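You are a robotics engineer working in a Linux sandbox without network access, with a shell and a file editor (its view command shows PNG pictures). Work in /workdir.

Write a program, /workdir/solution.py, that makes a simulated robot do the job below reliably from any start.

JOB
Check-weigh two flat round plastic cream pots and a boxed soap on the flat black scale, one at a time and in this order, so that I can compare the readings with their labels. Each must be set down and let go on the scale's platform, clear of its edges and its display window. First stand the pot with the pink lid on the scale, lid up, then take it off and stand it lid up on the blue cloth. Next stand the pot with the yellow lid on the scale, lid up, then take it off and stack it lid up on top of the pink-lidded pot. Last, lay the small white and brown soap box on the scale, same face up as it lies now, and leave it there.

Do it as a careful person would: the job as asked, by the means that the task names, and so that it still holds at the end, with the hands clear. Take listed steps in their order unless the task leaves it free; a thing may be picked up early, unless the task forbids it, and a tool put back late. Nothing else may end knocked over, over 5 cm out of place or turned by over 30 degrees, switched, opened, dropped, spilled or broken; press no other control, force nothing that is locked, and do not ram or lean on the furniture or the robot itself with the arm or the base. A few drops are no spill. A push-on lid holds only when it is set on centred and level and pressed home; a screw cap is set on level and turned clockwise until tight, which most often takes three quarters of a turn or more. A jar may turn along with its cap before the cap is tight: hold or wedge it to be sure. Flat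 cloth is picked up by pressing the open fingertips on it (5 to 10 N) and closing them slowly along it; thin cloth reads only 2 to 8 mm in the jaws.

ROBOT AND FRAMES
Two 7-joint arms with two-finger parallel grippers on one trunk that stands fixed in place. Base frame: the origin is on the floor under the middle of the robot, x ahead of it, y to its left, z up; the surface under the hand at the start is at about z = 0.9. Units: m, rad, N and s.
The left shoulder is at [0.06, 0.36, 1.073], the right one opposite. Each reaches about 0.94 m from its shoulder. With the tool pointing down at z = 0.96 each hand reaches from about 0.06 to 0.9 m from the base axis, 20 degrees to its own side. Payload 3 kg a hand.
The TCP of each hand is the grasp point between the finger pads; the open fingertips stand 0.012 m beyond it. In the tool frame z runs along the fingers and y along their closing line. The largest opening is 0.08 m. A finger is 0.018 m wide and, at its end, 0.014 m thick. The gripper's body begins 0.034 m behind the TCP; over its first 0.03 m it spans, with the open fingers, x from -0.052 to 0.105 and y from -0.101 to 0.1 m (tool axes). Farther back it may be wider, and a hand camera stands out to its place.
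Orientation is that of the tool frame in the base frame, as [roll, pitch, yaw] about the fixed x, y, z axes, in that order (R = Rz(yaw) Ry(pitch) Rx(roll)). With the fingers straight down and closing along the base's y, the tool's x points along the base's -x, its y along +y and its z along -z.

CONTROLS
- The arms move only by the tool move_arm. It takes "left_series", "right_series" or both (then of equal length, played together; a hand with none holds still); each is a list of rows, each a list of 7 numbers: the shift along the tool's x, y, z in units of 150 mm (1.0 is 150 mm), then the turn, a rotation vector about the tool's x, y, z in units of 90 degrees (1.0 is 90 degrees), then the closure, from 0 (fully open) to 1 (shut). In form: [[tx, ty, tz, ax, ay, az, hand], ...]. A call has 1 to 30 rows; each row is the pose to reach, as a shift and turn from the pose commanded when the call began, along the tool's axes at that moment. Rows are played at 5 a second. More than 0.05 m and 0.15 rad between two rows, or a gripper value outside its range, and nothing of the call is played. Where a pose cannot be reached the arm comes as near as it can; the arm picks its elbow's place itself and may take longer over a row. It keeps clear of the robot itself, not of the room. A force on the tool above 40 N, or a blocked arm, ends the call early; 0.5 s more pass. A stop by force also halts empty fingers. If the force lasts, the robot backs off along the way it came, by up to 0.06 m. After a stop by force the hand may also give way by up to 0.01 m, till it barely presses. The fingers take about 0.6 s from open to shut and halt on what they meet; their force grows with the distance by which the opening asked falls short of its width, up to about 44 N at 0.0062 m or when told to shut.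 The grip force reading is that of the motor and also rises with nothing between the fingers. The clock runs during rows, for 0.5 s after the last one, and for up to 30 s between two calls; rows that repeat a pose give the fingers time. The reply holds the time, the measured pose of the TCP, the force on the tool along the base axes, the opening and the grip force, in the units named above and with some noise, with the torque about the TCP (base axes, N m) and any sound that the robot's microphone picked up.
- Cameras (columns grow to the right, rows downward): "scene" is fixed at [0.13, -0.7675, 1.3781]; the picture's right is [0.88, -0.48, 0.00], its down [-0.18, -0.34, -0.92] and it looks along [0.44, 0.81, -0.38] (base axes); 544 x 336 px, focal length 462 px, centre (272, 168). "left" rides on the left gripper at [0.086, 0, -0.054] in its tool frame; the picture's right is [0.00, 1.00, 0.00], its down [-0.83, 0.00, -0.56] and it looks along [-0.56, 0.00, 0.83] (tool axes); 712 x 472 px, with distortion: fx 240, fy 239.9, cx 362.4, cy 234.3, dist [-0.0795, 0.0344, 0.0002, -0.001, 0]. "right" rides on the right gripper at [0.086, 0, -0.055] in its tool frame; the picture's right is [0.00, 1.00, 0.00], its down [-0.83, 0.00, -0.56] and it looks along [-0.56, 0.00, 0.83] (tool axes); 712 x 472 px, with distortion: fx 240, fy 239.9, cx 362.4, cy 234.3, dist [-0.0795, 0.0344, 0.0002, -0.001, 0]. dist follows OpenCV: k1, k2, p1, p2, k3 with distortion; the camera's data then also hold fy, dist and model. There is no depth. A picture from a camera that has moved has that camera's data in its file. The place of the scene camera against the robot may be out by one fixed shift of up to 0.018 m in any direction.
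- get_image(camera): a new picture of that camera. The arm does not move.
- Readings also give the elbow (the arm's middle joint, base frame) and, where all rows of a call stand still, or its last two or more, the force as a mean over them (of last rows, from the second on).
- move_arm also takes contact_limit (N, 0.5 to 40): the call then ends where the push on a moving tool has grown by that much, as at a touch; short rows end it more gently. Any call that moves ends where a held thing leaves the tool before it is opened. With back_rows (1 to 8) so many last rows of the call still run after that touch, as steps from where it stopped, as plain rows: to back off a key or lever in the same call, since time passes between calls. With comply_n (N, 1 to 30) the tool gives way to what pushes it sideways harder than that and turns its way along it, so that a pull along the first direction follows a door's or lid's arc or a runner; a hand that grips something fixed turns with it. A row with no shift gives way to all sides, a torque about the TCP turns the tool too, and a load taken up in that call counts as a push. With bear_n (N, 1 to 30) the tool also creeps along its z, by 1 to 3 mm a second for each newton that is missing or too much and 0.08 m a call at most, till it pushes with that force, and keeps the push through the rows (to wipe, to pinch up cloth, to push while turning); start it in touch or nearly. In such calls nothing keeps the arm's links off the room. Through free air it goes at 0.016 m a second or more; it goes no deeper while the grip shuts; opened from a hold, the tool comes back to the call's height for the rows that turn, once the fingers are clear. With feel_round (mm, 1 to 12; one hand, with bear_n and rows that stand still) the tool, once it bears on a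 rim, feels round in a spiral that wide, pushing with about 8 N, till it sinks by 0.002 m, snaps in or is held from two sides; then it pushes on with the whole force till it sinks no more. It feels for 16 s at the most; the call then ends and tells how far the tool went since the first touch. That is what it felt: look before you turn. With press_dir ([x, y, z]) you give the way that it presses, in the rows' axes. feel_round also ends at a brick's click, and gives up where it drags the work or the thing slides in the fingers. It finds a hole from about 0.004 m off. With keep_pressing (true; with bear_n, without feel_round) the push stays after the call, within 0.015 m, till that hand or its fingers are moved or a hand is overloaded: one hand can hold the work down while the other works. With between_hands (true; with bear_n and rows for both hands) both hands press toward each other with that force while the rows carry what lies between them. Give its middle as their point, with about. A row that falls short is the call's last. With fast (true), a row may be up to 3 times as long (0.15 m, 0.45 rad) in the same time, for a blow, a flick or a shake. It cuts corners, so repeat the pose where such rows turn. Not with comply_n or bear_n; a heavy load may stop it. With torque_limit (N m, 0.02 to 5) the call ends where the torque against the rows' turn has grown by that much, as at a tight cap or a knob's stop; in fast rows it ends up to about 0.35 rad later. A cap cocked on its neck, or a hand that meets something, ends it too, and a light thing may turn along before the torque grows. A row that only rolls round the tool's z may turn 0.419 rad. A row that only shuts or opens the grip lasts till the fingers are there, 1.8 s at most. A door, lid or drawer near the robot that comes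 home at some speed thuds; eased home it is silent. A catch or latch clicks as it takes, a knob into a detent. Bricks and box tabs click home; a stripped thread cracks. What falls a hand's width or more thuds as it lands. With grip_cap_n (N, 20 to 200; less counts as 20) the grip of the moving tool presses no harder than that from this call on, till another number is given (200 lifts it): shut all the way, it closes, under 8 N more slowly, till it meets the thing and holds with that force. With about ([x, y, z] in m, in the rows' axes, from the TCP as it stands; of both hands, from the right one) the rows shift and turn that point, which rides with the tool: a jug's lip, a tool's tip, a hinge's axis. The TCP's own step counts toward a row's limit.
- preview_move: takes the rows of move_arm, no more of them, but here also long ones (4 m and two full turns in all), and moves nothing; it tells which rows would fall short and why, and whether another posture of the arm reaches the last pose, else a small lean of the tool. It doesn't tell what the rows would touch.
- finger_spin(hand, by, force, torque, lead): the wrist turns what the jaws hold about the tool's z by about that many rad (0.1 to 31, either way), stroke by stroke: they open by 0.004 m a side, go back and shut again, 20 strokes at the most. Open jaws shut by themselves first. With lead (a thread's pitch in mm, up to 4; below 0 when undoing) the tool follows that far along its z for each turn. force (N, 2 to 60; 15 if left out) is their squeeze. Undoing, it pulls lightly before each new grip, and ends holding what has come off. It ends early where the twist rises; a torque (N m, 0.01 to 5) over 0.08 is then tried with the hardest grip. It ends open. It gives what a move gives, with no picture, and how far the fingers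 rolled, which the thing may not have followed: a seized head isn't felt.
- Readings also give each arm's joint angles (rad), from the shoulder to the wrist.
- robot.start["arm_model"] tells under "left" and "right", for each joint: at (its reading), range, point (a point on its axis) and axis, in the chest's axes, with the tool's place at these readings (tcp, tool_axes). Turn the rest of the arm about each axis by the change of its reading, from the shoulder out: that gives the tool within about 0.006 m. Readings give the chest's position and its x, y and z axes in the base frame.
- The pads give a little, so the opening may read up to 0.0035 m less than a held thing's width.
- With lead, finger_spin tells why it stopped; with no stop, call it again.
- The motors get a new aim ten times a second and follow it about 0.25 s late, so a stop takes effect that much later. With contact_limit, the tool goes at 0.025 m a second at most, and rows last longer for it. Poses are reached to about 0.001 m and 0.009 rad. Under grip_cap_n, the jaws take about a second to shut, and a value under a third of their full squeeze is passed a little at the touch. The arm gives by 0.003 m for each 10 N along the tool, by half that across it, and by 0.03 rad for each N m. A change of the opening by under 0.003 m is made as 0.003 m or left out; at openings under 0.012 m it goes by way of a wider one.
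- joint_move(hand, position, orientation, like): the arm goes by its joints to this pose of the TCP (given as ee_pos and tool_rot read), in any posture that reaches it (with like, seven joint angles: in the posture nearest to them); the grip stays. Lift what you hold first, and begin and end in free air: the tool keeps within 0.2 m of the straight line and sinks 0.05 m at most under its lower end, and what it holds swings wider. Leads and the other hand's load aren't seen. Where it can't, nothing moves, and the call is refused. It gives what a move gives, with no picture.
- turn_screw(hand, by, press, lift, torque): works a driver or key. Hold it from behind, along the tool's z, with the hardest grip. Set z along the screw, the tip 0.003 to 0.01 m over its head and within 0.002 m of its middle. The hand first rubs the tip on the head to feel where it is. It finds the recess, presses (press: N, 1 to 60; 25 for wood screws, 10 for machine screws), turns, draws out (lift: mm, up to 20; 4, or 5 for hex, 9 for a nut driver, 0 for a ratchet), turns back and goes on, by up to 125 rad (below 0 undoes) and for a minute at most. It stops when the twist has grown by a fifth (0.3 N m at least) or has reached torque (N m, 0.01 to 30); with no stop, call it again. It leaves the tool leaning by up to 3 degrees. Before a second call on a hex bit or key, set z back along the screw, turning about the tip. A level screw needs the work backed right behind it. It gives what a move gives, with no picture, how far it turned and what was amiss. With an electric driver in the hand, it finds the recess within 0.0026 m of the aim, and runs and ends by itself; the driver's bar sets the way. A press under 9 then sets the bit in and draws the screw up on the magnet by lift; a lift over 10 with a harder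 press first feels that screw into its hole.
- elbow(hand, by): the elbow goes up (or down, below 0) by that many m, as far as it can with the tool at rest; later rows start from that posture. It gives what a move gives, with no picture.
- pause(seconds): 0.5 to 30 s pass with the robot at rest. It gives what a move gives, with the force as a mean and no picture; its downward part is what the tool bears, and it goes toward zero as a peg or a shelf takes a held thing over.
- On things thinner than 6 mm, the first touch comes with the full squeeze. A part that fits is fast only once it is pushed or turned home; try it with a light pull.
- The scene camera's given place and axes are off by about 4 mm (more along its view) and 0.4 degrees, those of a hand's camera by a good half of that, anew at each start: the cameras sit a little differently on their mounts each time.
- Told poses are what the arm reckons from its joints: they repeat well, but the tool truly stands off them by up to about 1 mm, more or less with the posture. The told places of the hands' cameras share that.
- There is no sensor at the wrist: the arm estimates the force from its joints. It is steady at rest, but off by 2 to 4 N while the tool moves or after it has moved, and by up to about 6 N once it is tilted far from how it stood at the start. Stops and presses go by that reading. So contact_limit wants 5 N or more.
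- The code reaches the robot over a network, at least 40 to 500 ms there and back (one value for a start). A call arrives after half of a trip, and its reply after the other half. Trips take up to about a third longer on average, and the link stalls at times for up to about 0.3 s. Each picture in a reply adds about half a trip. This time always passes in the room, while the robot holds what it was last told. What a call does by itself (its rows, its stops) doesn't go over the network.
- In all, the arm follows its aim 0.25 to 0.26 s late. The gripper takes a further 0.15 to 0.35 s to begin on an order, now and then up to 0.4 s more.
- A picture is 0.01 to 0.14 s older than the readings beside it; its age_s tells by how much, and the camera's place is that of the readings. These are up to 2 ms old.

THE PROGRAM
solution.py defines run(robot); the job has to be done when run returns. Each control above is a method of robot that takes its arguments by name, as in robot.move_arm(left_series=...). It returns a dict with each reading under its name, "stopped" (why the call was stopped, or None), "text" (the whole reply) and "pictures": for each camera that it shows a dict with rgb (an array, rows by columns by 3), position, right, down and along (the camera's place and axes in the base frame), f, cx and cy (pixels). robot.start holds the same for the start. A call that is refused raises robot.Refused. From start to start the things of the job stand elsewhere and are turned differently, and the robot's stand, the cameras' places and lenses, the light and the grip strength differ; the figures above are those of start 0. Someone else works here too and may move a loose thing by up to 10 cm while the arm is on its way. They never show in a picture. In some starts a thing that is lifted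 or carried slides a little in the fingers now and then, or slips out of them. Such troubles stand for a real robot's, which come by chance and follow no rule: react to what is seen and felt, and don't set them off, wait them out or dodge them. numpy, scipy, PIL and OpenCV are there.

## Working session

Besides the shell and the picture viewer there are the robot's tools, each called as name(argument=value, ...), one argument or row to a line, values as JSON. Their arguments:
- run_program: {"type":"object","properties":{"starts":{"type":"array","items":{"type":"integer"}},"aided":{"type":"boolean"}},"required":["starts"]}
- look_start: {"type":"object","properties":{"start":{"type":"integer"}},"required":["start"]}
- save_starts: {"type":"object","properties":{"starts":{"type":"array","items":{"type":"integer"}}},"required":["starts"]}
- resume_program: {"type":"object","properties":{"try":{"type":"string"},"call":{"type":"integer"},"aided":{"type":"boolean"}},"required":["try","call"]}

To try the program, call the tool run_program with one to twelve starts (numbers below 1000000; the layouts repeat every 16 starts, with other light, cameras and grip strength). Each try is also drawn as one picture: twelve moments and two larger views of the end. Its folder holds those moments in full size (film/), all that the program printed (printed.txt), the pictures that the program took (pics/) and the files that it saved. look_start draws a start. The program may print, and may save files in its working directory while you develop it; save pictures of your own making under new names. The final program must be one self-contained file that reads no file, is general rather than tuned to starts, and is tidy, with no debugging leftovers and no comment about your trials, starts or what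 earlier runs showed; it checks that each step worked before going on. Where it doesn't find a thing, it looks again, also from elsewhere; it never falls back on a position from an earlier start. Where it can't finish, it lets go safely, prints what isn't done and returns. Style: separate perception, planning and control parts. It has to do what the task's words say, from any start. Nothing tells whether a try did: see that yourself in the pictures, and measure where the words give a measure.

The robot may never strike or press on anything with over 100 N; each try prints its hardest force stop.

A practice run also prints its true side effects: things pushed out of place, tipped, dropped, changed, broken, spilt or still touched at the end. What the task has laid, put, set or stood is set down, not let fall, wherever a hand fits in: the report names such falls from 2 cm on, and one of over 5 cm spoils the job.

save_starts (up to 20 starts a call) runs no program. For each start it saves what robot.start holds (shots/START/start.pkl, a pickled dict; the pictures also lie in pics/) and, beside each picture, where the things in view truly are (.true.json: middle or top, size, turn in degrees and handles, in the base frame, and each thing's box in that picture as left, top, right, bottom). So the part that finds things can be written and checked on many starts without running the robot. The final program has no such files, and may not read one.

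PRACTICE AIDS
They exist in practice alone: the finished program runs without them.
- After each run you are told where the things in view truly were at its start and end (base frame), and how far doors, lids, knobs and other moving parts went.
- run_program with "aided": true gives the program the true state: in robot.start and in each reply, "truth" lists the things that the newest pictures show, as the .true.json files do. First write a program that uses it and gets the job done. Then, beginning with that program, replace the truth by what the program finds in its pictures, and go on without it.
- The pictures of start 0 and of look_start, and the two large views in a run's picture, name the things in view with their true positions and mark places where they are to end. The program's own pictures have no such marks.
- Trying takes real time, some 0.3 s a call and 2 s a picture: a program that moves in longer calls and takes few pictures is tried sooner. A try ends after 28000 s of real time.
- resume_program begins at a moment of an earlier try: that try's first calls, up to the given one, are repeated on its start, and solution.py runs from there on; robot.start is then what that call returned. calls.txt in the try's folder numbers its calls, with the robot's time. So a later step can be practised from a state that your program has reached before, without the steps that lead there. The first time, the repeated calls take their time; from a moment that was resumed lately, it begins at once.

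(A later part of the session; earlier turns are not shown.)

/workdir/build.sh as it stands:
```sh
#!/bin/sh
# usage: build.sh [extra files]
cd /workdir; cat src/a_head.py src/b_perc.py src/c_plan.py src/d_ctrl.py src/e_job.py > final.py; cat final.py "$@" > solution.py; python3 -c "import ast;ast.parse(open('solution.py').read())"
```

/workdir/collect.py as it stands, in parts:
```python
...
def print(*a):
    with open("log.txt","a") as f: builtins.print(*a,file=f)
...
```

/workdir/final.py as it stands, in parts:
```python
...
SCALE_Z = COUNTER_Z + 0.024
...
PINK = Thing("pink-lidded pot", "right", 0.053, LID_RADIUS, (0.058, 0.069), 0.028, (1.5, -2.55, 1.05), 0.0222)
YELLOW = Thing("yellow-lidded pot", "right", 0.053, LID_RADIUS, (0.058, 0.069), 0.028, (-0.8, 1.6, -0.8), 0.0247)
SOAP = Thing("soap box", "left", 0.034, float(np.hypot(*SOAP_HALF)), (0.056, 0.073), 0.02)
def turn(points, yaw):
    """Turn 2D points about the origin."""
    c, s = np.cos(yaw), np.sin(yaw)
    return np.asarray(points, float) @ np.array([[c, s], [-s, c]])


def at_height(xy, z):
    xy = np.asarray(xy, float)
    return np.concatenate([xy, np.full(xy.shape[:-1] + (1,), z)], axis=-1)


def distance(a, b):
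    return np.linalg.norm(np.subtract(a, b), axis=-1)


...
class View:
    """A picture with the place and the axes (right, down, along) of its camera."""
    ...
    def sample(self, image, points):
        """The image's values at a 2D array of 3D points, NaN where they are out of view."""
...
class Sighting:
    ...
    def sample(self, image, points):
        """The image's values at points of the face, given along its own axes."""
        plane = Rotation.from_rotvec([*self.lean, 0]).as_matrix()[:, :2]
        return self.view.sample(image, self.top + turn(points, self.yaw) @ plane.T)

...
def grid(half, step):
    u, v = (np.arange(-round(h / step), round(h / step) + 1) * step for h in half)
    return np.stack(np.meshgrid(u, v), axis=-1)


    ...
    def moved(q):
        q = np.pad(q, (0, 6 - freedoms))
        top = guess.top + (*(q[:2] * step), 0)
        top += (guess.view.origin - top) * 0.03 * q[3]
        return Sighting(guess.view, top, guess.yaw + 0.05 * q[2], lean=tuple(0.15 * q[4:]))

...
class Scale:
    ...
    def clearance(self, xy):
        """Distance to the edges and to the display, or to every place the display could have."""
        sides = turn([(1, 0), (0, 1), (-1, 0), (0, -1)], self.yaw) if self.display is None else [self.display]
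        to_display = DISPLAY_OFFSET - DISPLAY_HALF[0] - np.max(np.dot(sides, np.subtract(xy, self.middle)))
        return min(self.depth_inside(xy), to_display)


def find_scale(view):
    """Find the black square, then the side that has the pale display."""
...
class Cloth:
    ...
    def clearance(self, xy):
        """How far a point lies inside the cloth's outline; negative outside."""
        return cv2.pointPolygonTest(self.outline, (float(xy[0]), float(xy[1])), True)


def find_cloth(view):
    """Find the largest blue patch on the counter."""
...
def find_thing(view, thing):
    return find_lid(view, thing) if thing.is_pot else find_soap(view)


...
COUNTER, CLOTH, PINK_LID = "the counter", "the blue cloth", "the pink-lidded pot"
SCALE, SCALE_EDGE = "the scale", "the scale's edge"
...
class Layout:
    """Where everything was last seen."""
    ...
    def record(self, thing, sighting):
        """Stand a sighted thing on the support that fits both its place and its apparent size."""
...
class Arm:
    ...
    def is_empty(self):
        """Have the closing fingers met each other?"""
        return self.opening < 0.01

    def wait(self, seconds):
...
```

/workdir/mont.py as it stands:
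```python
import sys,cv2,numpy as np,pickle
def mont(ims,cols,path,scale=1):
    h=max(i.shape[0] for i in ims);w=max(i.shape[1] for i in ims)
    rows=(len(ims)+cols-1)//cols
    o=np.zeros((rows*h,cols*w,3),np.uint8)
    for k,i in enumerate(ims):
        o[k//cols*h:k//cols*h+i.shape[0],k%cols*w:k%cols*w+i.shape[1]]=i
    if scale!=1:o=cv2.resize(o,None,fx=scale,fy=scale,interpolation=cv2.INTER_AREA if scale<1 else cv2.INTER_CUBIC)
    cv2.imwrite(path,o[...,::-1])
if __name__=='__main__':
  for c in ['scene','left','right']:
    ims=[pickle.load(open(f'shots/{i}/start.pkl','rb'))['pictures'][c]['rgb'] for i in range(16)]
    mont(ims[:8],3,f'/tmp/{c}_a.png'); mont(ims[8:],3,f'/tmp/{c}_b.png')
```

```bash
cd /workdir && python3 - <<'EOF'
p='src/d_ctrl.py'; s=open(p).read()
old='''        """Have the closing fingers met each other?"""
        return self.opening < 0.01
'''
new='''        """Have the fingers closed past the thinnest side of any thing?"""
        return self.opening < 0.025
'''
assert old in s
open(p,'w').write(s.replace(old,new))
EOF
./build.sh && md5sum solution.py && cat runs/016_start30/pics/141_left.json | head -c 600; echo
cat > verify.py <<'EOF'
import sys,glob,json,numpy as np,cv2
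from multiprocessing import Pool
from final import *
from mont import mont
cv2.setNumThreads(1)
def load(f):
    p=json.load(open(f[:-4]+'.json')); p['rgb']=cv2.imread(f)[...,::-1].copy()
    return View(p,np.array(p['position'],float),np.array([p[k] for k in('right','down','along')],float))
def top_view(v,mid,z,half=0.17,step=0.002):
    g=at_height(mid+turn(grid((half,half),step)*(1,-1),-np.pi/2),z); rgb=v.picture['rgb'].astype(np.float32)
    return np.nan_to_num(np.dstack([v.sample(np.ascontiguousarray(rgb[...,c]),g) for c in range(3)])).astype(np.uint8)
def one(r):
    fs=[f for f in sorted(glob.glob(r+'/pics/*.png')) if '/000_' not in f]
    lay=Layout(); lay.scale=find_scale(load(fs[0])); lay.cloth=find_cloth(load(fs[1]))
    tiles={};seen={};moved=[];first={}
    for f in fs:
        v=load(f); high=v.origin[2]>1.22
        for th in ([SOAP] if 'left' in f else [PINK,YELLOW]):
            s=find_thing(v,th)
            if not s or (th is YELLOW and PINK not in lay.poses): continue
            p=lay.record(th,s)
            if p.support==COUNTER:
                first.setdefault(th,p.xy)
                if distance(first[th],p.xy)>0.015: moved.append((th.name,f[-13:],(p.xy-first[th]).round(3)))
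            if high and p.support==SCALE and th not in tiles:
                tiles[th]=top_view(v,lay.scale.middle,SCALE_Z); seen[th]=round(1000*(lay.scale.clearance(p.xy)-th.radius))
    return r,[tiles.get(t,np.zeros((171,171,3),np.uint8)) for t in (PINK,YELLOW,SOAP)],[seen.get(t) for t in (PINK,YELLOW,SOAP)],moved
if __name__=='__main__':
    with Pool(2) as p: res=p.map(one,sorted(glob.glob(sys.argv[1])))
    for r,t,c,m in res: print(r,'clearance mm',c,'moved',m)
    mont([x for r in res for x in r[1]],9,'/tmp/v.png')
EOF
python3 verify.py 'runs/016_*'
```

```text
30b51fed1e72e7f4db4918c6c08beb6a  solution.py
{"position": [0.5943, 0.3256, 1.0444], "right": [-0.8707, 0.4917, 0.0003], "down": [0.4065, 0.7195, 0.5631], "along": [0.2767, 0.4904, -0.8264], "f": 240.0, "cx": 362.4, "cy": 234.3, "fy": 239.9, "dist": [-0.0795, 0.0344, 0.0002, -0.001, 0], "model": "radial", "age_s": 0.046}
runs/016_start28 clearance mm [82, 80, 58] moved []
runs/016_start29 clearance mm [80, 83, 62] moved []
runs/016_start30 clearance mm [83, 82, 63] moved []
runs/016_start31 clearance mm [74, 80, 62] moved []
runs/016_start32 clearance mm [77, 77, 60] moved []
runs/016_start33 clearance mm [75, 70, 54] moved []
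runs/016_start34 clearance mm [81, 83, 64] moved []
runs/016_start35 clearance mm [85, 84, 61] moved []
runs/016_start36 clearance mm [78, 76, 56] moved []
runs/016_start37 clearance mm [78, 76, 58] moved []
runs/016_start38 clearance mm [81, 83, 61] moved []
runs/016_start39 clearance mm [79, 80, 62] moved []
```

View /tmp/v.png

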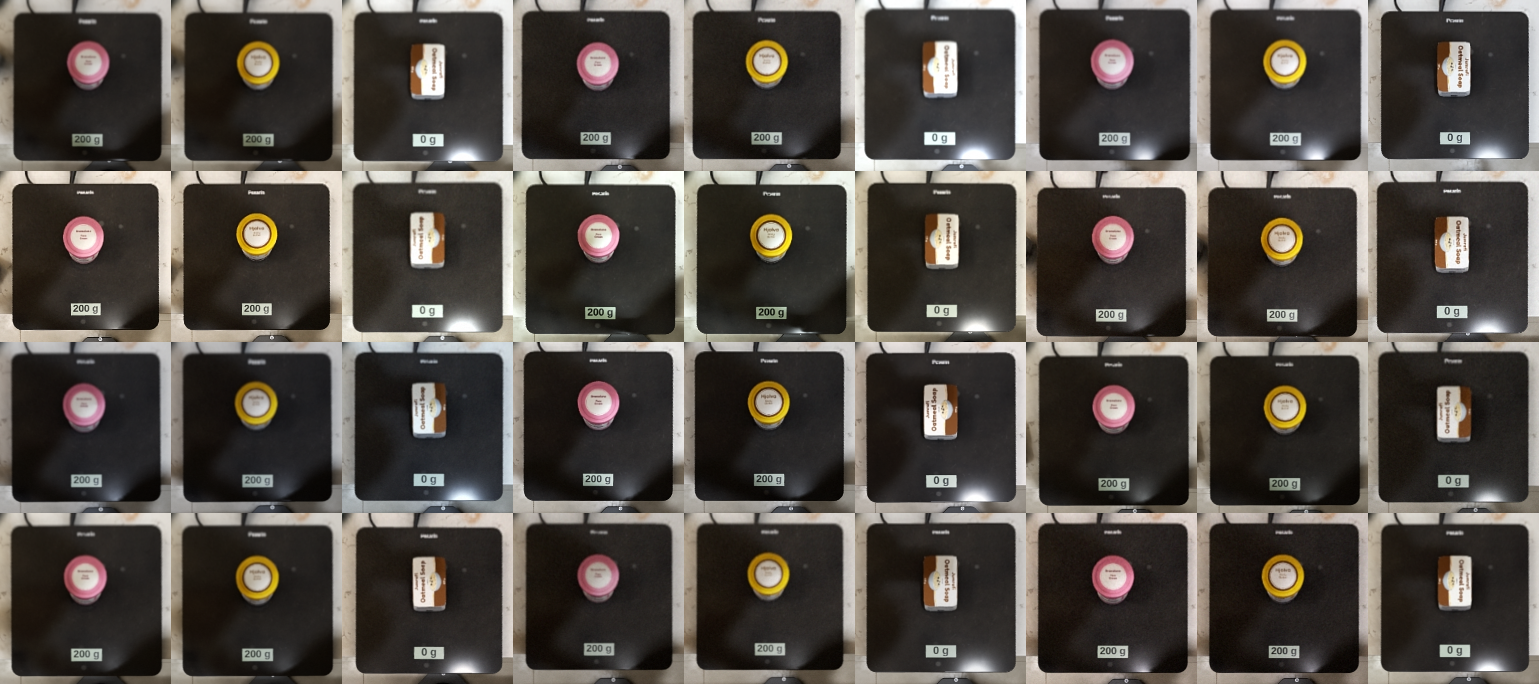

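run_program(
  starts=[40,41,42,43,44,45,46,47,1008,2017,3026,4035],
)

```text
start 40: the program ran to its end; ended at 258 s after 134 calls; force stops 0; side effects: none; picture: runs/018_start40/film.png
truly, at the start (base frame, m): face cream jar middle [0.49, -0.15, 0.925], turned -90.0 degrees; bathroom scale pan top [0.525, 0.155, 0.924], turned -90.0 degrees; blue cleaning cloth middle [0.785, -0.39, 0.903], its own corners [[0.677, -0.258, 0.909], [0.652, -0.49, 0.903], [0.887, -0.512, 0.905], [0.91, -0.285, 0.904]], 100% lying open; small cream jar middle [0.53, -0.29, 0.925], turned -90.0 degrees; soap box middle [0.516, 0.428, 0.917], turned 32.0 degrees; lid middle [0.53, -0.29, 0.948], turned -90.0 degrees; lid middle [0.49, -0.15, 0.948], turned -90.0 degrees; dryer switch middle [0.783, 0.16, 0.957], slid to -0.0 (shut 0.0, open 0.012); bathroom scale middle [0.507, 0.155, 0.912], turned -90.0 degrees; hair dryer middle [0.776, 0.115, 0.931], turned -90.0 degrees; sapphire ring middle [0.738, 0.363, 0.906], turned -50.0 degrees; ring dish middle [0.73, 0.38, 0.909], turned -90.0 degrees; gold band ring middle [0.725, 0.394, 0.906], turned -50.0 degrees; comb middle [0.79, -0.145, 0.902], turned -38.0 degrees; cleaner start key middle [0.809, 0.508, 0.97], slid to -0.0 (shut 0.0, open 0.002); dryer cord middle [0.944, 0.189, 0.929]
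truly, at the end (base frame, m): face cream jar middle [0.781, -0.392, 0.929], turned -90.0 degrees; bathroom scale pan top [0.525, 0.155, 0.924], turned -90.0 degrees; blue cleaning cloth middle [0.785, -0.39, 0.903], its own corners [[0.677, -0.258, 0.909], [0.652, -0.49, 0.903], [0.887, -0.512, 0.905], [0.91, -0.285, 0.904]], 100% lying open; small cream jar middle [0.781, -0.393, 0.982], turned -90.0 degrees; soap box middle [0.532, 0.154, 0.941], turned 0.0 degrees; lid middle [0.781, -0.393, 1.005], turned -90.0 degrees; gold bangle middle [0.7, 0.55, 0.902], turned -50.0 degrees; lid middle [0.781, -0.392, 0.952], turned -90.0 degrees
truly, parts that move: dryer switch slides from 0 (shut) to 12 (open) mm: -0 at the start, -0 to -0 on the way, -0 at the end; cleaner start key slides from 0 (shut) to 2 (open) mm: -0 at the start, -0 to -0 on the way, -0 at the end; cleaner lid turns from 0 (shut) to 100 (open) degrees: -0 at the start, -0 to -0 on the way, -0 at the end; top dressing drawer slides from 0 (shut) to 420 (open) mm: 0 at the start, 0 to 0 on the way, 0 at the end; spray bottle trigger turns from 0 (shut) to 20 (open) degrees: -0 at the start, -0 to -0 on the way, -0 at the end; second dressing drawer slides from 0 (shut) to 420 (open) mm: 0 at the start, 0 to 0 on the way, 0 at the end
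Done: find the scale, the cloth and the pots.
Done: weigh the pink-lidded pot.
Done: stand the pink-lidded pot on the blue cloth.
Done: weigh the yellow-lidded pot.
Done: stack the yellow-lidded pot on the pink-lidded one.
Done: lay the soap box on the scale.
Done: check the stack once more.

start 41: the program ran to its end; ended at 231 s after 135 calls; force stops 0; side effects: none; picture: runs/018_start41/film.png
truly, at the start (base frame, m): face cream jar middle [0.49, -0.1, 0.925], turned -90.0 degrees; bathroom scale pan top [0.525, 0.205, 0.924], turned -90.0 degrees; blue cleaning cloth middle [0.785, -0.34, 0.903], its own corners [[0.677, -0.209, 0.909], [0.652, -0.44, 0.903], [0.887, -0.462, 0.905], [0.91, -0.235, 0.904]], 100% lying open; small cream jar middle [0.53, -0.24, 0.925], turned -90.0 degrees; soap box middle [0.474, 0.445, 0.917], turned 45.0 degrees; lid middle [0.53, -0.24, 0.948], turned -90.0 degrees; bathroom scale middle [0.507, 0.205, 0.912], turned -90.0 degrees; lid middle [0.49, -0.1, 0.948], turned -90.0 degrees; dryer switch middle [0.783, 0.21, 0.957], slid to -0.0 (shut 0.0, open 0.012); sapphire ring middle [0.738, 0.413, 0.906], turned -50.0 degrees; ring dish middle [0.73, 0.43, 0.909], turned -90.0 degrees; gold band ring middle [0.725, 0.444, 0.906], turned -50.0 degrees; hair dryer middle [0.776, 0.164, 0.931], turned -90.0 degrees; cleaner start key middle [0.809, 0.558, 0.97], slid to -0.0 (shut 0.0, open 0.002); gold bangle middle [0.7, 0.6, 0.902], turned -50.0 degrees; comb middle [0.79, -0.095, 0.902], turned -38.0 degrees
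truly, at the end (base frame, m): face cream jar middle [0.786, -0.338, 0.929], turned -90.0 degrees; bathroom scale pan top [0.525, 0.205, 0.924], turned -90.0 degrees; blue cleaning cloth middle [0.785, -0.34, 0.903], its own corners [[0.677, -0.209, 0.909], [0.652, -0.44, 0.903], [0.887, -0.462, 0.905], [0.91, -0.235, 0.904]], 100% lying open; small cream jar middle [0.788, -0.338, 0.982], turned -90.0 degrees; soap box middle [0.528, 0.205, 0.941], turned 1.0 degrees; lid middle [0.788, -0.338, 1.005], turned -90.0 degrees; gold bangle middle [0.7, 0.6, 0.902], turned -50.0 degrees; bathroom scale middle [0.507, 0.205, 0.912], turned -90.0 degrees; lid middle [0.786, -0.338, 0.952], turned -90.0 degrees; gold band ring middle [0.725, 0.444, 0.906], turned -50.0 degrees
truly, parts that move: dryer switch slides from 0 (shut) to 12 (open) mm: -0 at the start, -0 to -0 on the way, -0 at the end; cleaner start key slides from 0 (shut) to 2 (open) mm: -0 at the start, -0 to -0 on the way, -0 at the end; top dressing drawer slides from 0 (shut) to 420 (open) mm: 0 at the start, 0 to 0 on the way, 0 at the end; spray bottle trigger turns from 0 (shut) to 20 (open) degrees: -0 at the start, -0 to -0 on the way, -0 at the end; cleaner lid turns from 0 (shut) to 100 (open) degrees: -0 at the start, -0 to -0 on the way, -0 at the end
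Done: find the scale, the cloth and the pots.
Done: weigh the pink-lidded pot.
Done: stand the pink-lidded pot on the blue cloth.
Done: weigh the yellow-lidded pot.
Done: stack the yellow-lidded pot on the pink-lidded one.
Done: lay the soap box on the scale.
Done: check the stack once more.

start 42: the program ran to its end; ended at 236 s after 132 calls; force stops 0; side effects: none; picture: runs/018_start42/film.png
truly, at the start (base frame, m): face cream jar middle [0.44, -0.15, 0.925], turned -90.0 degrees; bathroom scale pan top [0.475, 0.155, 0.924], turned -90.0 degrees; blue cleaning cloth middle [0.735, -0.39, 0.903], its own corners [[0.627, -0.258, 0.909], [0.602, -0.49, 0.903], [0.837, -0.512, 0.905], [0.86, -0.285, 0.904]], 100% lying open; small cream jar middle [0.48, -0.29, 0.925], turned -90.0 degrees; soap box middle [0.414, 0.394, 0.917], turned -28.0 degrees; lid middle [0.48, -0.29, 0.948], turned -90.0 degrees; bathroom scale middle [0.457, 0.155, 0.912], turned -90.0 degrees; lid middle [0.44, -0.15, 0.948], turned -90.0 degrees; dryer switch middle [0.733, 0.16, 0.957], slid to -0.0 (shut 0.0, open 0.012); sapphire ring middle [0.688, 0.363, 0.906], turned -50.0 degrees; ring dish middle [0.68, 0.38, 0.909], turned -90.0 degrees; gold band ring middle [0.675, 0.394, 0.906], turned -50.0 degrees; hair dryer middle [0.726, 0.114, 0.931], turned -90.0 degrees; comb middle [0.74, -0.145, 0.902], turned -38.0 degrees; cleaner start key middle [0.759, 0.508, 0.97], slid to -0.0 (shut 0.0, open 0.002); orange toothbrush middle [0.716, -0.077, 0.904], turned 65.0 degrees
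truly, at the end (base frame, m): face cream jar middle [0.733, -0.397, 0.929], turned -91.0 degrees; bathroom scale pan top [0.475, 0.155, 0.924], turned -90.0 degrees; blue cleaning cloth middle [0.735, -0.39, 0.903], its own corners [[0.627, -0.258, 0.909], [0.602, -0.49, 0.903], [0.837, -0.512, 0.905], [0.86, -0.285, 0.904]], 100% lying open; small cream jar middle [0.735, -0.398, 0.982], turned -89.0 degrees; soap box middle [0.477, 0.154, 0.941], turned 0.0 degrees; lid middle [0.735, -0.398, 1.005], turned -89.0 degrees; gold bangle middle [0.65, 0.55, 0.902], turned -50.0 degrees; lid middle [0.733, -0.397, 0.952], turned -91.0 degrees; tumbler middle [0.66, 0.71, 0.946], turned -90.0 degrees; gold band ring middle [0.675, 0.394, 0.906], turned -50.0 degrees; cleaner start key middle [0.759, 0.508, 0.97], slid to -0.0 (shut 0.0, open 0.002); ring dish middle [0.68, 0.38, 0.909], turned -90.0 degrees; sapphire ring middle [0.688, 0.363, 0.906], turned -50.0 degrees
truly, parts that move: dryer switch slides from 0 (shut) to 12 (open) mm: -0 at the start, -0 to -0 on the way, -0 at the end; cleaner start key slides from 0 (shut) to 2 (open) mm: -0 at the start, -0 to -0 on the way, -0 at the end; spray bottle trigger turns from 0 (shut) to 20 (open) degrees: -0 at the start, -0 to -0 on the way, -0 at the end; cleaner lid turns from 0 (shut) to 100 (open) degrees: -0 at the start, -0 to -0 on the way, -0 at the end
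Done: find the scale, the cloth and the pots.
Done: weigh the pink-lidded pot.
Done: stand the pink-lidded pot on the blue cloth.
Done: weigh the yellow-lidded pot.
Done: stack the yellow-lidded pot on the pink-lidded one.
Done: lay the soap box on the scale.
Done: check the stack once more.

start 43: the program ran to its end; ended at 244 s after 132 calls; force stops 0; side effects: none; picture: runs/018_start43/film.png
truly, at the start (base frame, m): face cream jar middle [0.54, -0.1, 0.925], turned -90.0 degrees; bathroom scale pan top [0.575, 0.205, 0.924], turned -90.0 degrees; blue cleaning cloth middle [0.835, -0.34, 0.903], its own corners [[0.727, -0.209, 0.909], [0.702, -0.44, 0.903], [0.937, -0.462, 0.905], [0.96, -0.235, 0.904]], 100% lying open; small cream jar middle [0.58, -0.24, 0.925], turned -90.0 degrees; soap box middle [0.604, 0.478, 0.917], turned -163.0 degrees; lid middle [0.58, -0.24, 0.948], turned -90.0 degrees; lid middle [0.54, -0.1, 0.948], turned -90.0 degrees; bathroom scale middle [0.557, 0.205, 0.912], turned -90.0 degrees; comb middle [0.84, -0.095, 0.902], turned -38.0 degrees; orange toothbrush middle [0.816, -0.027, 0.904], turned 65.0 degrees; dryer switch middle [0.833, 0.21, 0.957], slid to -0.0 (shut 0.0, open 0.012); nail brush middle [1.015, -0.135, 0.917], turned -114.0 degrees; sapphire ring middle [0.788, 0.413, 0.906], turned -50.0 degrees; ring dish middle [0.78, 0.43, 0.909], turned -90.0 degrees; gold band ring middle [0.775, 0.444, 0.906], turned -50.0 degrees; hair dryer middle [0.826, 0.164, 0.931], turned -90.0 degrees
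truly, at the end (base frame, m): face cream jar middle [0.813, -0.343, 0.929], turned -90.0 degrees; bathroom scale pan top [0.575, 0.205, 0.924], turned -90.0 degrees; blue cleaning cloth middle [0.835, -0.34, 0.903], its own corners [[0.727, -0.209, 0.909], [0.702, -0.44, 0.903], [0.937, -0.462, 0.905], [0.96, -0.235, 0.904]], 100% lying open; small cream jar middle [0.814, -0.344, 0.981], turned -90.0 degrees; soap box middle [0.575, 0.207, 0.941], turned -180.0 degrees; lid middle [0.814, -0.344, 1.005], turned -90.0 degrees
truly, parts that move: dryer switch slides from 0 (shut) to 12 (open) mm: -0 at the start, -0 to -0 on the way, -0 at the end; top dressing drawer slides from 0 (shut) to 420 (open) mm: 0 at the start, 0 to 0 on the way, 0 at the end; spray bottle trigger turns from 0 (shut) to 20 (open) degrees: -0 at the start, -0 to -0 on the way, -0 at the end; cleaner lid turns from 0 (shut) to 100 (open) degrees: -0 at the start, -0 to -0 on the way, -0 at the end; second dressing drawer slides from 0 (shut) to 420 (open) mm: 0 at the start, 0 to 0 on the way, 0 at the end
Done: find the scale, the cloth and the pots.
Done: weigh the pink-lidded pot.
Done: stand the pink-lidded pot on the blue cloth.
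Done: weigh the yellow-lidded pot.
Done: stack the yellow-lidded pot on the pink-lidded one.
Done: lay the soap box on the scale.
Done: check the stack once more.

start 44: the program ran to its end; ended at 260 s after 130 calls; force stops 0; side effects: none; picture: runs/018_start44/film.png
truly, at the start (base frame, m): face cream jar middle [0.44, -0.15, 0.925], turned -90.0 degrees; bathroom scale pan top [0.475, 0.155, 0.924], turned -90.0 degrees; blue cleaning cloth middle [0.735, -0.39, 0.903], its own corners [[0.627, -0.258, 0.909], [0.602, -0.49, 0.903], [0.837, -0.512, 0.905], [0.86, -0.285, 0.904]], 100% lying open; small cream jar middle [0.48, -0.29, 0.925], turned -90.0 degrees; soap box middle [0.527, 0.385, 0.917], turned -127.0 degrees; lid middle [0.48, -0.29, 0.948], turned -90.0 degrees; lid middle [0.44, -0.15, 0.948], turned -90.0 degrees; bathroom scale middle [0.457, 0.155, 0.912], turned -90.0 degrees; dryer switch middle [0.733, 0.16, 0.957], slid to -0.0 (shut 0.0, open 0.012); hair dryer middle [0.726, 0.115, 0.931], turned -90.0 degrees; comb middle [0.74, -0.145, 0.902], turned -38.0 degrees; orange toothbrush middle [0.716, -0.076, 0.904], turned 65.0 degrees; sapphire ring middle [0.688, 0.363, 0.906], turned -50.0 degrees; ring dish middle [0.68, 0.38, 0.909], turned -90.0 degrees; gold band ring middle [0.675, 0.394, 0.906], turned -50.0 degrees
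truly, at the end (base frame, m): face cream jar middle [0.731, -0.391, 0.928], turned -91.0 degrees; bathroom scale pan top [0.475, 0.155, 0.924], turned -90.0 degrees; blue cleaning cloth middle [0.735, -0.39, 0.903], its own corners [[0.627, -0.258, 0.909], [0.602, -0.49, 0.903], [0.837, -0.512, 0.905], [0.86, -0.285, 0.904]], 100% lying open; small cream jar middle [0.732, -0.392, 0.981], turned -90.0 degrees; soap box middle [0.477, 0.153, 0.941], turned 179.0 degrees; lid middle [0.732, -0.392, 1.005], turned -90.0 degrees; gold bangle middle [0.65, 0.55, 0.902], turned -50.0 degrees; lid middle [0.731, -0.391, 0.952], turned -91.0 degrees; tumbler middle [0.66, 0.71, 0.946], turned -90.0 degrees; gold band ring middle [0.675, 0.394, 0.906], turned -50.0 degrees; cleaner start key middle [0.759, 0.508, 0.97], slid to -0.0 (shut 0.0, open 0.002); ring dish middle [0.68, 0.38, 0.909], turned -90.0 degrees; sapphire ring middle [0.688, 0.363, 0.906], turned -50.0 degrees
truly, parts that move: dryer switch slides from 0 (shut) to 12 (open) mm: -0 at the start, -0 to -0 on the way, -0 at the end; cleaner start key slides from 0 (shut) to 2 (open) mm: -0 at the start, -0 to -0 on the way, -0 at the end; top dressing drawer slides from 0 (shut) to 420 (open) mm: 0 at the start, 0 to 0 on the way, 0 at the end; spray bottle trigger turns from 0 (shut) to 20 (open) degrees: -0 at the start, -0 to -0 on the way, -0 at the end; cleaner lid turns from 0 (shut) to 100 (open) degrees: -0 at the start, -0 to -0 on the way, -0 at the end
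Done: find the scale, the cloth and the pots.
Done: weigh the pink-lidded pot.
Done: stand the pink-lidded pot on the blue cloth.
Done: weigh the yellow-lidded pot.
Done: stack the yellow-lidded pot on the pink-lidded one.
Done: lay the soap box on the scale.
Done: check the stack once more.

start 45: the program ran to its end; ended at 236 s after 135 calls; force stops 0; side effects: none; picture: runs/018_start45/film.png
truly, at the start (base frame, m): face cream jar middle [0.49, -0.15, 0.925], turned -90.0 degrees; bathroom scale pan top [0.525, 0.155, 0.924], turned -90.0 degrees; blue cleaning cloth middle [0.785, -0.39, 0.903], its own corners [[0.677, -0.258, 0.909], [0.652, -0.49, 0.903], [0.887, -0.512, 0.905], [0.91, -0.285, 0.904]], 100% lying open; small cream jar middle [0.53, -0.29, 0.925], turned -90.0 degrees; soap box middle [0.471, 0.443, 0.917], turned 101.0 degrees; dryer switch middle [0.783, 0.16, 0.957], slid to -0.0 (shut 0.0, open 0.012); hair dryer middle [0.776, 0.115, 0.931], turned -90.0 degrees; lid middle [0.53, -0.29, 0.948], turned -90.0 degrees; bathroom scale middle [0.507, 0.155, 0.912], turned -90.0 degrees; lid middle [0.49, -0.15, 0.948], turned -90.0 degrees; sapphire ring middle [0.738, 0.363, 0.906], turned -50.0 degrees; ring dish middle [0.73, 0.38, 0.909], turned -90.0 degrees; gold band ring middle [0.725, 0.394, 0.906], turned -50.0 degrees; dryer cord middle [0.944, 0.189, 0.929]; orange toothbrush middle [0.766, -0.076, 0.904], turned 65.0 degrees; cleaner start key middle [0.809, 0.508, 0.97], slid to -0.0 (shut 0.0, open 0.002)
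truly, at the end (base frame, m): face cream jar middle [0.779, -0.394, 0.929], turned -90.0 degrees; bathroom scale pan top [0.525, 0.155, 0.924], turned -90.0 degrees; blue cleaning cloth middle [0.785, -0.39, 0.903], its own corners [[0.677, -0.258, 0.909], [0.652, -0.49, 0.903], [0.887, -0.512, 0.905], [0.91, -0.285, 0.904]], 100% lying open; small cream jar middle [0.78, -0.395, 0.981], turned -91.0 degrees; soap box middle [0.527, 0.154, 0.941], turned 180.0 degrees; lid middle [0.78, -0.395, 1.005], turned -91.0 degrees; gold bangle middle [0.7, 0.55, 0.902], turned -50.0 degrees; lid middle [0.779, -0.394, 0.952], turned -90.0 degrees
truly, parts that move: dryer switch slides from 0 (shut) to 12 (open) mm: -0 at the start, -0 to -0 on the way, -0 at the end; cleaner start key slides from 0 (shut) to 2 (open) mm: -0 at the start, -0 to -0 on the way, -0 at the end; top dressing drawer slides from 0 (shut) to 420 (open) mm: 0 at the start, 0 to 0 on the way, 0 at the end; spray bottle trigger turns from 0 (shut) to 20 (open) degrees: -0 at the start, -0 to -0 on the way, -0 at the end; cleaner lid turns from 0 (shut) to 100 (open) degrees: -0 at the start, -0 to -0 on the way, -0 at the end; second dressing drawer slides from 0 (shut) to 420 (open) mm: 0 at the start, 0 to 0 on the way, 0 at the end
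Done: find the scale, the cloth and the pots.
Done: weigh the pink-lidded pot.
Done: stand the pink-lidded pot on the blue cloth.
Done: weigh the yellow-lidded pot.
Done: stack the yellow-lidded pot on the pink-lidded one.
Done: lay the soap box on the scale.
Done: check the stack once more.

start 46: the program ran to its end; ended at 261 s after 144 calls; force stops 0; side effects: none; picture: runs/018_start46/film.png
truly, at the start (base frame, m): face cream jar middle [0.54, -0.2, 0.925], turned -90.0 degrees; bathroom scale pan top [0.575, 0.105, 0.924], turned -90.0 degrees; blue cleaning cloth middle [0.835, -0.44, 0.903], its own corners [[0.727, -0.308, 0.909], [0.702, -0.54, 0.903], [0.937, -0.562, 0.905], [0.96, -0.335, 0.904]], 100% lying open; small cream jar middle [0.58, -0.34, 0.925], turned -90.0 degrees; soap box middle [0.637, 0.399, 0.917], turned -120.0 degrees; lid middle [0.58, -0.34, 0.948], turned -90.0 degrees; bathroom scale middle [0.557, 0.105, 0.912], turned -90.0 degrees; dryer switch middle [0.833, 0.11, 0.957], slid to -0.0 (shut 0.0, open 0.012); sapphire ring middle [0.788, 0.313, 0.906], turned -50.0 degrees; ring dish middle [0.78, 0.33, 0.909], turned -90.0 degrees; gold band ring middle [0.775, 0.344, 0.906], turned -50.0 degrees; lid middle [0.54, -0.2, 0.948], turned -90.0 degrees; hair dryer middle [0.826, 0.065, 0.931], turned -90.0 degrees; cleaner start key middle [0.859, 0.458, 0.97], slid to -0.0 (shut 0.0, open 0.002); gold bangle middle [0.75, 0.5, 0.902], turned -50.0 degrees; cleaner lid middle [0.927, 0.5, 1.01], turned to -0.0 degrees (shut 0.0, open 100.0)
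truly, at the end (base frame, m): face cream jar middle [0.81, -0.436, 0.929], turned -90.0 degrees; bathroom scale pan top [0.575, 0.105, 0.924], turned -90.0 degrees; blue cleaning cloth middle [0.835, -0.44, 0.903], its own corners [[0.727, -0.308, 0.909], [0.702, -0.54, 0.903], [0.937, -0.562, 0.905], [0.96, -0.335, 0.904]], 100% lying open; small cream jar middle [0.811, -0.436, 0.982], turned -90.0 degrees; soap box middle [0.58, 0.106, 0.941], turned -180.0 degrees
truly, parts that move: dryer switch slides from 0 (shut) to 12 (open) mm: -0 at the start, -0 to -0 on the way, -0 at the end; cleaner start key slides from 0 (shut) to 2 (open) mm: -0 at the start, -0 to -0 on the way, -0 at the end; cleaner lid turns from 0 (shut) to 100 (open) degrees: -0 at the start, -0 to -0 on the way, -0 at the end; top dressing drawer slides from 0 (shut) to 420 (open) mm: 0 at the start, 0 to 0 on the way, 0 at the end; spray bottle trigger turns from 0 (shut) to 20 (open) degrees: -0 at the start, -0 to -0 on the way, -0 at the end
Done: find the scale, the cloth and the pots.
Done: weigh the pink-lidded pot.
Done: stand the pink-lidded pot on the blue cloth.
Done: weigh the yellow-lidded pot.
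Done: stack the yellow-lidded pot on the pink-lidded one.
The soap box did not get to the scale in the fingers; looking again.
Done: lay the soap box on the scale.
Done: check the stack once more.

start 47: the program ran to its end; ended at 254 s after 132 calls; force stops 0; side effects: none; picture: runs/018_start47/film.png
truly, at the start (base frame, m): face cream jar middle [0.49, -0.2, 0.925], turned -90.0 degrees; bathroom scale pan top [0.525, 0.105, 0.924], turned -90.0 degrees; blue cleaning cloth middle [0.785, -0.44, 0.903], its own corners [[0.677, -0.308, 0.909], [0.652, -0.54, 0.903], [0.887, -0.562, 0.905], [0.91, -0.335, 0.904]], 100% lying open; small cream jar middle [0.53, -0.34, 0.925], turned -90.0 degrees; soap box middle [0.492, 0.343, 0.917], turned 60.0 degrees; dryer switch middle [0.783, 0.11, 0.957], slid to -0.0 (shut 0.0, open 0.012); bathroom scale middle [0.507, 0.105, 0.912], turned -90.0 degrees; lid middle [0.53, -0.34, 0.948], turned -90.0 degrees; hair dryer middle [0.776, 0.065, 0.931], turned -90.0 degrees; lid middle [0.49, -0.2, 0.948], turned -90.0 degrees; sapphire ring middle [0.738, 0.313, 0.906], turned -50.0 degrees; ring dish middle [0.73, 0.33, 0.909], turned -90.0 degrees; gold band ring middle [0.725, 0.344, 0.906], turned -50.0 degrees; dryer cord middle [0.944, 0.139, 0.929]; orange toothbrush middle [0.766, -0.126, 0.904], turned 65.0 degrees; cleaner start key middle [0.809, 0.458, 0.97], slid to -0.0 (shut 0.0, open 0.002)
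truly, at the end (base frame, m): face cream jar middle [0.784, -0.441, 0.928], turned -90.0 degrees; bathroom scale pan top [0.525, 0.105, 0.924], turned -90.0 degrees; blue cleaning cloth middle [0.785, -0.44, 0.903], its own corners [[0.677, -0.308, 0.909], [0.652, -0.54, 0.903], [0.887, -0.562, 0.905], [0.91, -0.335, 0.904]], 100% lying open; small cream jar middle [0.784, -0.443, 0.981], turned -90.0 degrees; soap box middle [0.525, 0.104, 0.941], turned 0.0 degrees; gold bangle middle [0.7, 0.5, 0.902], turned -50.0 degrees; tumbler middle [0.71, 0.66, 0.946], turned -90.0 degrees; lid middle [0.784, -0.443, 1.005], turned -90.0 degrees
truly, parts that move: dryer switch slides from 0 (shut) to 12 (open) mm: -0 at the start, -0 to -0 on the way, -0 at the end; cleaner start key slides from 0 (shut) to 2 (open) mm: -0 at the start, -0 to -0 on the way, -0 at the end; spray bottle trigger turns from 0 (shut) to 20 (open) degrees: -0 at the start, -0 to -0 on the way, -0 at the end; cleaner lid turns from 0 (shut) to 100 (open) degrees: -0 at the start, -0 to -0 on the way, -0 at the end
Done: find the scale, the cloth and the pots.
Done: weigh the pink-lidded pot.
Done: stand the pink-lidded pot on the blue cloth.
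Done: weigh the yellow-lidded pot.
Done: stack the yellow-lidded pot on the pink-lidded one.
Done: lay the soap box on the scale.
Done: check the stack once more.

start 1008: the program ran to its end; ended at 260 s after 131 calls; force stops 0; side effects: none; picture: runs/018_start1008/film.png
truly, at the start (base frame, m): face cream jar middle [0.44, -0.1, 0.925], turned -90.0 degrees; bathroom scale pan top [0.475, 0.205, 0.924], turned -90.0 degrees; blue cleaning cloth middle [0.735, -0.34, 0.903], its own corners [[0.627, -0.208, 0.909], [0.602, -0.44, 0.903], [0.837, -0.462, 0.905], [0.86, -0.235, 0.904]], 100% lying open; small cream jar middle [0.48, -0.24, 0.925], turned -90.0 degrees; soap box middle [0.527, 0.47, 0.917], turned -150.0 degrees; bathroom scale middle [0.457, 0.205, 0.912], turned -90.0 degrees; lid middle [0.44, -0.1, 0.948], turned -90.0 degrees; lid middle [0.48, -0.24, 0.948], turned -90.0 degrees; dryer switch middle [0.733, 0.21, 0.957], slid to -0.0 (shut 0.0, open 0.012); hair dryer middle [0.726, 0.164, 0.931], turned -90.0 degrees; sapphire ring middle [0.688, 0.413, 0.906], turned -50.0 degrees; ring dish middle [0.68, 0.43, 0.909], turned -90.0 degrees; orange toothbrush middle [0.716, -0.027, 0.904], turned 65.0 degrees; gold band ring middle [0.675, 0.444, 0.906], turned -50.0 degrees; comb middle [0.74, -0.095, 0.902], turned -38.0 degrees; dryer cord middle [0.894, 0.239, 0.929]
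truly, at the end (base frame, m): face cream jar middle [0.74, -0.343, 0.928], turned -90.0 degrees; bathroom scale pan top [0.475, 0.205, 0.924], turned -90.0 degrees; blue cleaning cloth middle [0.735, -0.34, 0.903], its own corners [[0.627, -0.208, 0.909], [0.602, -0.44, 0.903], [0.837, -0.462, 0.905], [0.86, -0.235, 0.904]], 100% lying open; small cream jar middle [0.74, -0.344, 0.981], turned -89.0 degrees; soap box middle [0.475, 0.206, 0.941], turned 180.0 degrees; lid middle [0.74, -0.344, 1.005], turned -89.0 degrees; gold bangle middle [0.65, 0.6, 0.902], turned -50.0 degrees; lid middle [0.74, -0.343, 0.952], turned -90.0 degrees; gold band ring middle [0.675, 0.444, 0.906], turned -50.0 degrees; ring dish middle [0.68, 0.43, 0.909], turned -90.0 degrees; sapphire ring middle [0.688, 0.413, 0.906], turned -50.0 degrees; bathroom scale middle [0.457, 0.205, 0.912], turned -90.0 degrees; cleaner start key middle [0.759, 0.558, 0.97], slid to -0.0 (shut 0.0, open 0.002); tumbler middle [0.66, 0.76, 0.946], turned -90.0 degrees
truly, parts that move: dryer switch slides from 0 (shut) to 12 (open) mm: -0 at the start, -0 to -0 on the way, -0 at the end; cleaner start key slides from 0 (shut) to 2 (open) mm: -0 at the start, -0 to -0 on the way, -0 at the end; top dressing drawer slides from 0 (shut) to 420 (open) mm: 0 at the start, 0 to 0 on the way, 0 at the end; spray bottle trigger turns from 0 (shut) to 20 (open) degrees: -0 at the start, -0 to -0 on the way, -0 at the end; cleaner lid turns from 0 (shut) to 100 (open) degrees: -0 at the start, -0 to -0 on the way, -0 at the end
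Done: find the scale, the cloth and the pots.
Done: weigh the pink-lidded pot.
Done: stand the pink-lidded pot on the blue cloth.
Done: weigh the yellow-lidded pot.
Done: stack the yellow-lidded pot on the pink-lidded one.
Done: lay the soap box on the scale.
Done: check the stack once more.

start 2017: the program ran to its end; ended at 265 s after 132 calls; force stops 0; side effects: none; picture: runs/018_start2017/film.png
truly, at the start (base frame, m): face cream jar middle [0.44, -0.2, 0.925], turned -90.0 degrees; bathroom scale pan top [0.475, 0.105, 0.924], turned -90.0 degrees; blue cleaning cloth middle [0.735, -0.44, 0.903], its own corners [[0.627, -0.308, 0.909], [0.602, -0.54, 0.903], [0.837, -0.562, 0.905], [0.86, -0.335, 0.904]], 100% lying open; small cream jar middle [0.48, -0.34, 0.925], turned -90.0 degrees; soap box middle [0.496, 0.324, 0.917], turned -114.0 degrees; dryer switch middle [0.733, 0.11, 0.957], slid to -0.0 (shut 0.0, open 0.012); bathroom scale middle [0.457, 0.105, 0.912], turned -90.0 degrees; hair dryer middle [0.726, 0.065, 0.931], turned -90.0 degrees; lid middle [0.48, -0.34, 0.948], turned -90.0 degrees; lid middle [0.44, -0.2, 0.948], turned -90.0 degrees; sapphire ring middle [0.688, 0.313, 0.906], turned -50.0 degrees; ring dish middle [0.68, 0.33, 0.909], turned -90.0 degrees; gold band ring middle [0.675, 0.344, 0.906], turned -50.0 degrees; orange toothbrush middle [0.716, -0.126, 0.904], turned 65.0 degrees; dryer cord middle [0.894, 0.139, 0.929]; comb middle [0.74, -0.195, 0.902], turned -38.0 degrees
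truly, at the end (base frame, m): face cream jar middle [0.736, -0.442, 0.929], turned -90.0 degrees; bathroom scale pan top [0.475, 0.105, 0.924], turned -90.0 degrees; blue cleaning cloth middle [0.735, -0.44, 0.903], its own corners [[0.627, -0.308, 0.909], [0.602, -0.54, 0.903], [0.837, -0.562, 0.905], [0.86, -0.335, 0.904]], 100% lying open; small cream jar middle [0.736, -0.443, 0.981], turned -90.0 degrees; soap box middle [0.479, 0.107, 0.941], turned -180.0 degrees; gold bangle middle [0.65, 0.5, 0.902], turned -50.0 degrees; lid middle [0.736, -0.443, 1.005], turned -90.0 degrees; tumbler middle [0.66, 0.66, 0.946], turned -90.0 degrees; lid middle [0.736, -0.442, 0.952], turned -90.0 degrees; cleaner start key middle [0.759, 0.458, 0.97], slid to -0.0 (shut 0.0, open 0.002); gold band ring middle [0.675, 0.344, 0.906], turned -50.0 degrees; ring dish middle [0.68, 0.33, 0.909], turned -90.0 degrees; comb middle [0.74, -0.195, 0.902], turned -38.0 degrees
truly, parts that move: dryer switch slides from 0 (shut) to 12 (open) mm: -0 at the start, -0 to -0 on the way, -0 at the end; cleaner start key slides from 0 (shut) to 2 (open) mm: -0 at the start, -0 to -0 on the way, -0 at the end; top dressing drawer slides from 0 (shut) to 420 (open) mm: 0 at the start, 0 to 0 on the way, 0 at the end; spray bottle trigger turns from 0 (shut) to 20 (open) degrees: -0 at the start, -0 to -0 on the way, -0 at the end; cleaner lid turns from 0 (shut) to 100 (open) degrees: -0 at the start, -0 to -0 on the way, -0 at the end
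Done: find the scale, the cloth and the pots.
Done: weigh the pink-lidded pot.
Done: stand the pink-lidded pot on the blue cloth.
Done: weigh the yellow-lidded pot.
Done: stack the yellow-lidded pot on the pink-lidded one.
Done: lay the soap box on the scale.
Done: check the stack once more.

start 3026: the program ran to its end; ended at 240 s after 133 calls; force stops 0; side effects: none; picture: runs/018_start3026/film.png
truly, at the start (base frame, m): face cream jar middle [0.49, -0.2, 0.925], turned -90.0 degrees; bathroom scale pan top [0.525, 0.105, 0.924], turned -90.0 degrees; blue cleaning cloth middle [0.785, -0.44, 0.903], its own corners [[0.677, -0.309, 0.909], [0.652, -0.54, 0.903], [0.887, -0.562, 0.905], [0.91, -0.335, 0.904]], 100% lying open; small cream jar middle [0.53, -0.34, 0.925], turned -90.0 degrees; soap box middle [0.454, 0.358, 0.917], turned 0.0 degrees; lid middle [0.53, -0.34, 0.948], turned -90.0 degrees; lid middle [0.49, -0.2, 0.948], turned -90.0 degrees; dryer switch middle [0.783, 0.11, 0.957], slid to -0.0 (shut 0.0, open 0.012); bathroom scale middle [0.507, 0.105, 0.912], turned -90.0 degrees; sapphire ring middle [0.738, 0.313, 0.906], turned -50.0 degrees; ring dish middle [0.73, 0.33, 0.909], turned -90.0 degrees; gold band ring middle [0.725, 0.344, 0.906], turned -50.0 degrees; hair dryer middle [0.776, 0.064, 0.931], turned -90.0 degrees; cleaner start key middle [0.809, 0.458, 0.97], slid to -0.0 (shut 0.0, open 0.002); gold bangle middle [0.7, 0.5, 0.902], turned -50.0 degrees; dryer cord middle [0.944, 0.139, 0.929]
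truly, at the end (base frame, m): face cream jar middle [0.785, -0.443, 0.929], turned -90.0 degrees; bathroom scale pan top [0.525, 0.105, 0.924], turned -90.0 degrees; blue cleaning cloth middle [0.785, -0.44, 0.903], its own corners [[0.677, -0.309, 0.909], [0.652, -0.54, 0.903], [0.887, -0.562, 0.905], [0.91, -0.335, 0.904]], 100% lying open; small cream jar middle [0.785, -0.443, 0.982], turned -90.0 degrees; soap box middle [0.526, 0.104, 0.941], turned 0.0 degrees; gold bangle middle [0.7, 0.5, 0.902], turned -50.0 degrees; tumbler middle [0.71, 0.66, 0.946], turned -90.0 degrees; lid middle [0.785, -0.443, 1.005], turned -90.0 degrees
truly, parts that move: dryer switch slides from 0 (shut) to 12 (open) mm: -0 at the start, -0 to -0 on the way, -0 at the end; cleaner start key slides from 0 (shut) to 2 (open) mm: -0 at the start, -0 to -0 on the way, -0 at the end; top dressing drawer slides from 0 (shut) to 420 (open) mm: 0 at the start, 0 to 0 on the way, 0 at the end; spray bottle trigger turns from 0 (shut) to 20 (open) degrees: -0 at the start, -0 to -0 on the way, -0 at the end; cleaner lid turns from 0 (shut) to 100 (open) degrees: -0 at the start, -0 to -0 on the way, -0 at the end; second dressing drawer slides from 0 (shut) to 420 (open) mm: 0 at the start, 0 to 0 on the way, 0 at the end
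Done: find the scale, the cloth and the pots.
Done: weigh the pink-lidded pot.
Done: stand the pink-lidded pot on the blue cloth.
Done: weigh the yellow-lidded pot.
Done: stack the yellow-lidded pot on the pink-lidded one.
Done: lay the soap box on the scale.
Done: check the stack once more.

start 4035: the program ran to its end; ended at 229 s after 131 calls; force stops 0; side effects: none; picture: runs/018_start4035/film.png
truly, at the start (base frame, m): face cream jar middle [0.49, -0.15, 0.925], turned -90.0 degrees; bathroom scale pan top [0.525, 0.155, 0.924], turned -90.0 degrees; blue cleaning cloth middle [0.785, -0.39, 0.903], its own corners [[0.677, -0.258, 0.909], [0.652, -0.49, 0.903], [0.887, -0.512, 0.905], [0.91, -0.285, 0.904]], 100% lying open; small cream jar middle [0.53, -0.29, 0.925], turned -90.0 degrees; soap box middle [0.421, 0.418, 0.917], turned -88.0 degrees; lid middle [0.53, -0.29, 0.948], turned -90.0 degrees; bathroom scale middle [0.507, 0.155, 0.912], turned -90.0 degrees; dryer switch middle [0.783, 0.16, 0.957], slid to -0.0 (shut 0.0, open 0.012); lid middle [0.49, -0.15, 0.948], turned -90.0 degrees; sapphire ring middle [0.738, 0.363, 0.906], turned -50.0 degrees; ring dish middle [0.73, 0.38, 0.909], turned -90.0 degrees; gold band ring middle [0.725, 0.394, 0.906], turned -50.0 degrees; hair dryer middle [0.776, 0.115, 0.931], turned -90.0 degrees; cleaner start key middle [0.809, 0.508, 0.97], slid to -0.0 (shut 0.0, open 0.002); dryer cord middle [0.944, 0.189, 0.929]; gold bangle middle [0.7, 0.55, 0.902], turned -50.0 degrees
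truly, at the end (base frame, m): face cream jar middle [0.788, -0.391, 0.929], turned -91.0 degrees; bathroom scale pan top [0.525, 0.155, 0.924], turned -90.0 degrees; blue cleaning cloth middle [0.785, -0.39, 0.903], its own corners [[0.677, -0.258, 0.909], [0.652, -0.49, 0.903], [0.887, -0.512, 0.905], [0.91, -0.285, 0.904]], 100% lying open; small cream jar middle [0.79, -0.392, 0.982], turned -90.0 degrees; soap box middle [0.526, 0.155, 0.941], turned 0.0 degrees; gold bangle middle [0.7, 0.55, 0.902], turned -50.0 degrees; lid middle [0.79, -0.392, 1.005], turned -90.0 degrees
truly, parts that move: dryer switch slides from 0 (shut) to 12 (open) mm: -0 at the start, -0 to -0 on the way, -0 at the end; cleaner start key slides from 0 (shut) to 2 (open) mm: -0 at the start, -0 to -0 on the way, -0 at the end; top dressing drawer slides from 0 (shut) to 420 (open) mm: 0 at the start, 0 to 0 on the way, 0 at the end; spray bottle trigger turns from 0 (shut) to 20 (open) degrees: -0 at the start, -0 to -0 on the way, -0 at the end; second dressing drawer slides from 0 (shut) to 420 (open) mm: 0 at the start, 0 to 0 on the way, 0 at the end
Done: find the scale, the cloth and the pots.
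Done: weigh the pink-lidded pot.
Done: stand the pink-lidded pot on the blue cloth.
Done: weigh the yellow-lidded pot.
Done: stack the yellow-lidded pot on the pink-lidded one.
Done: lay the soap box on the scale.
Done: check the stack once more.
```

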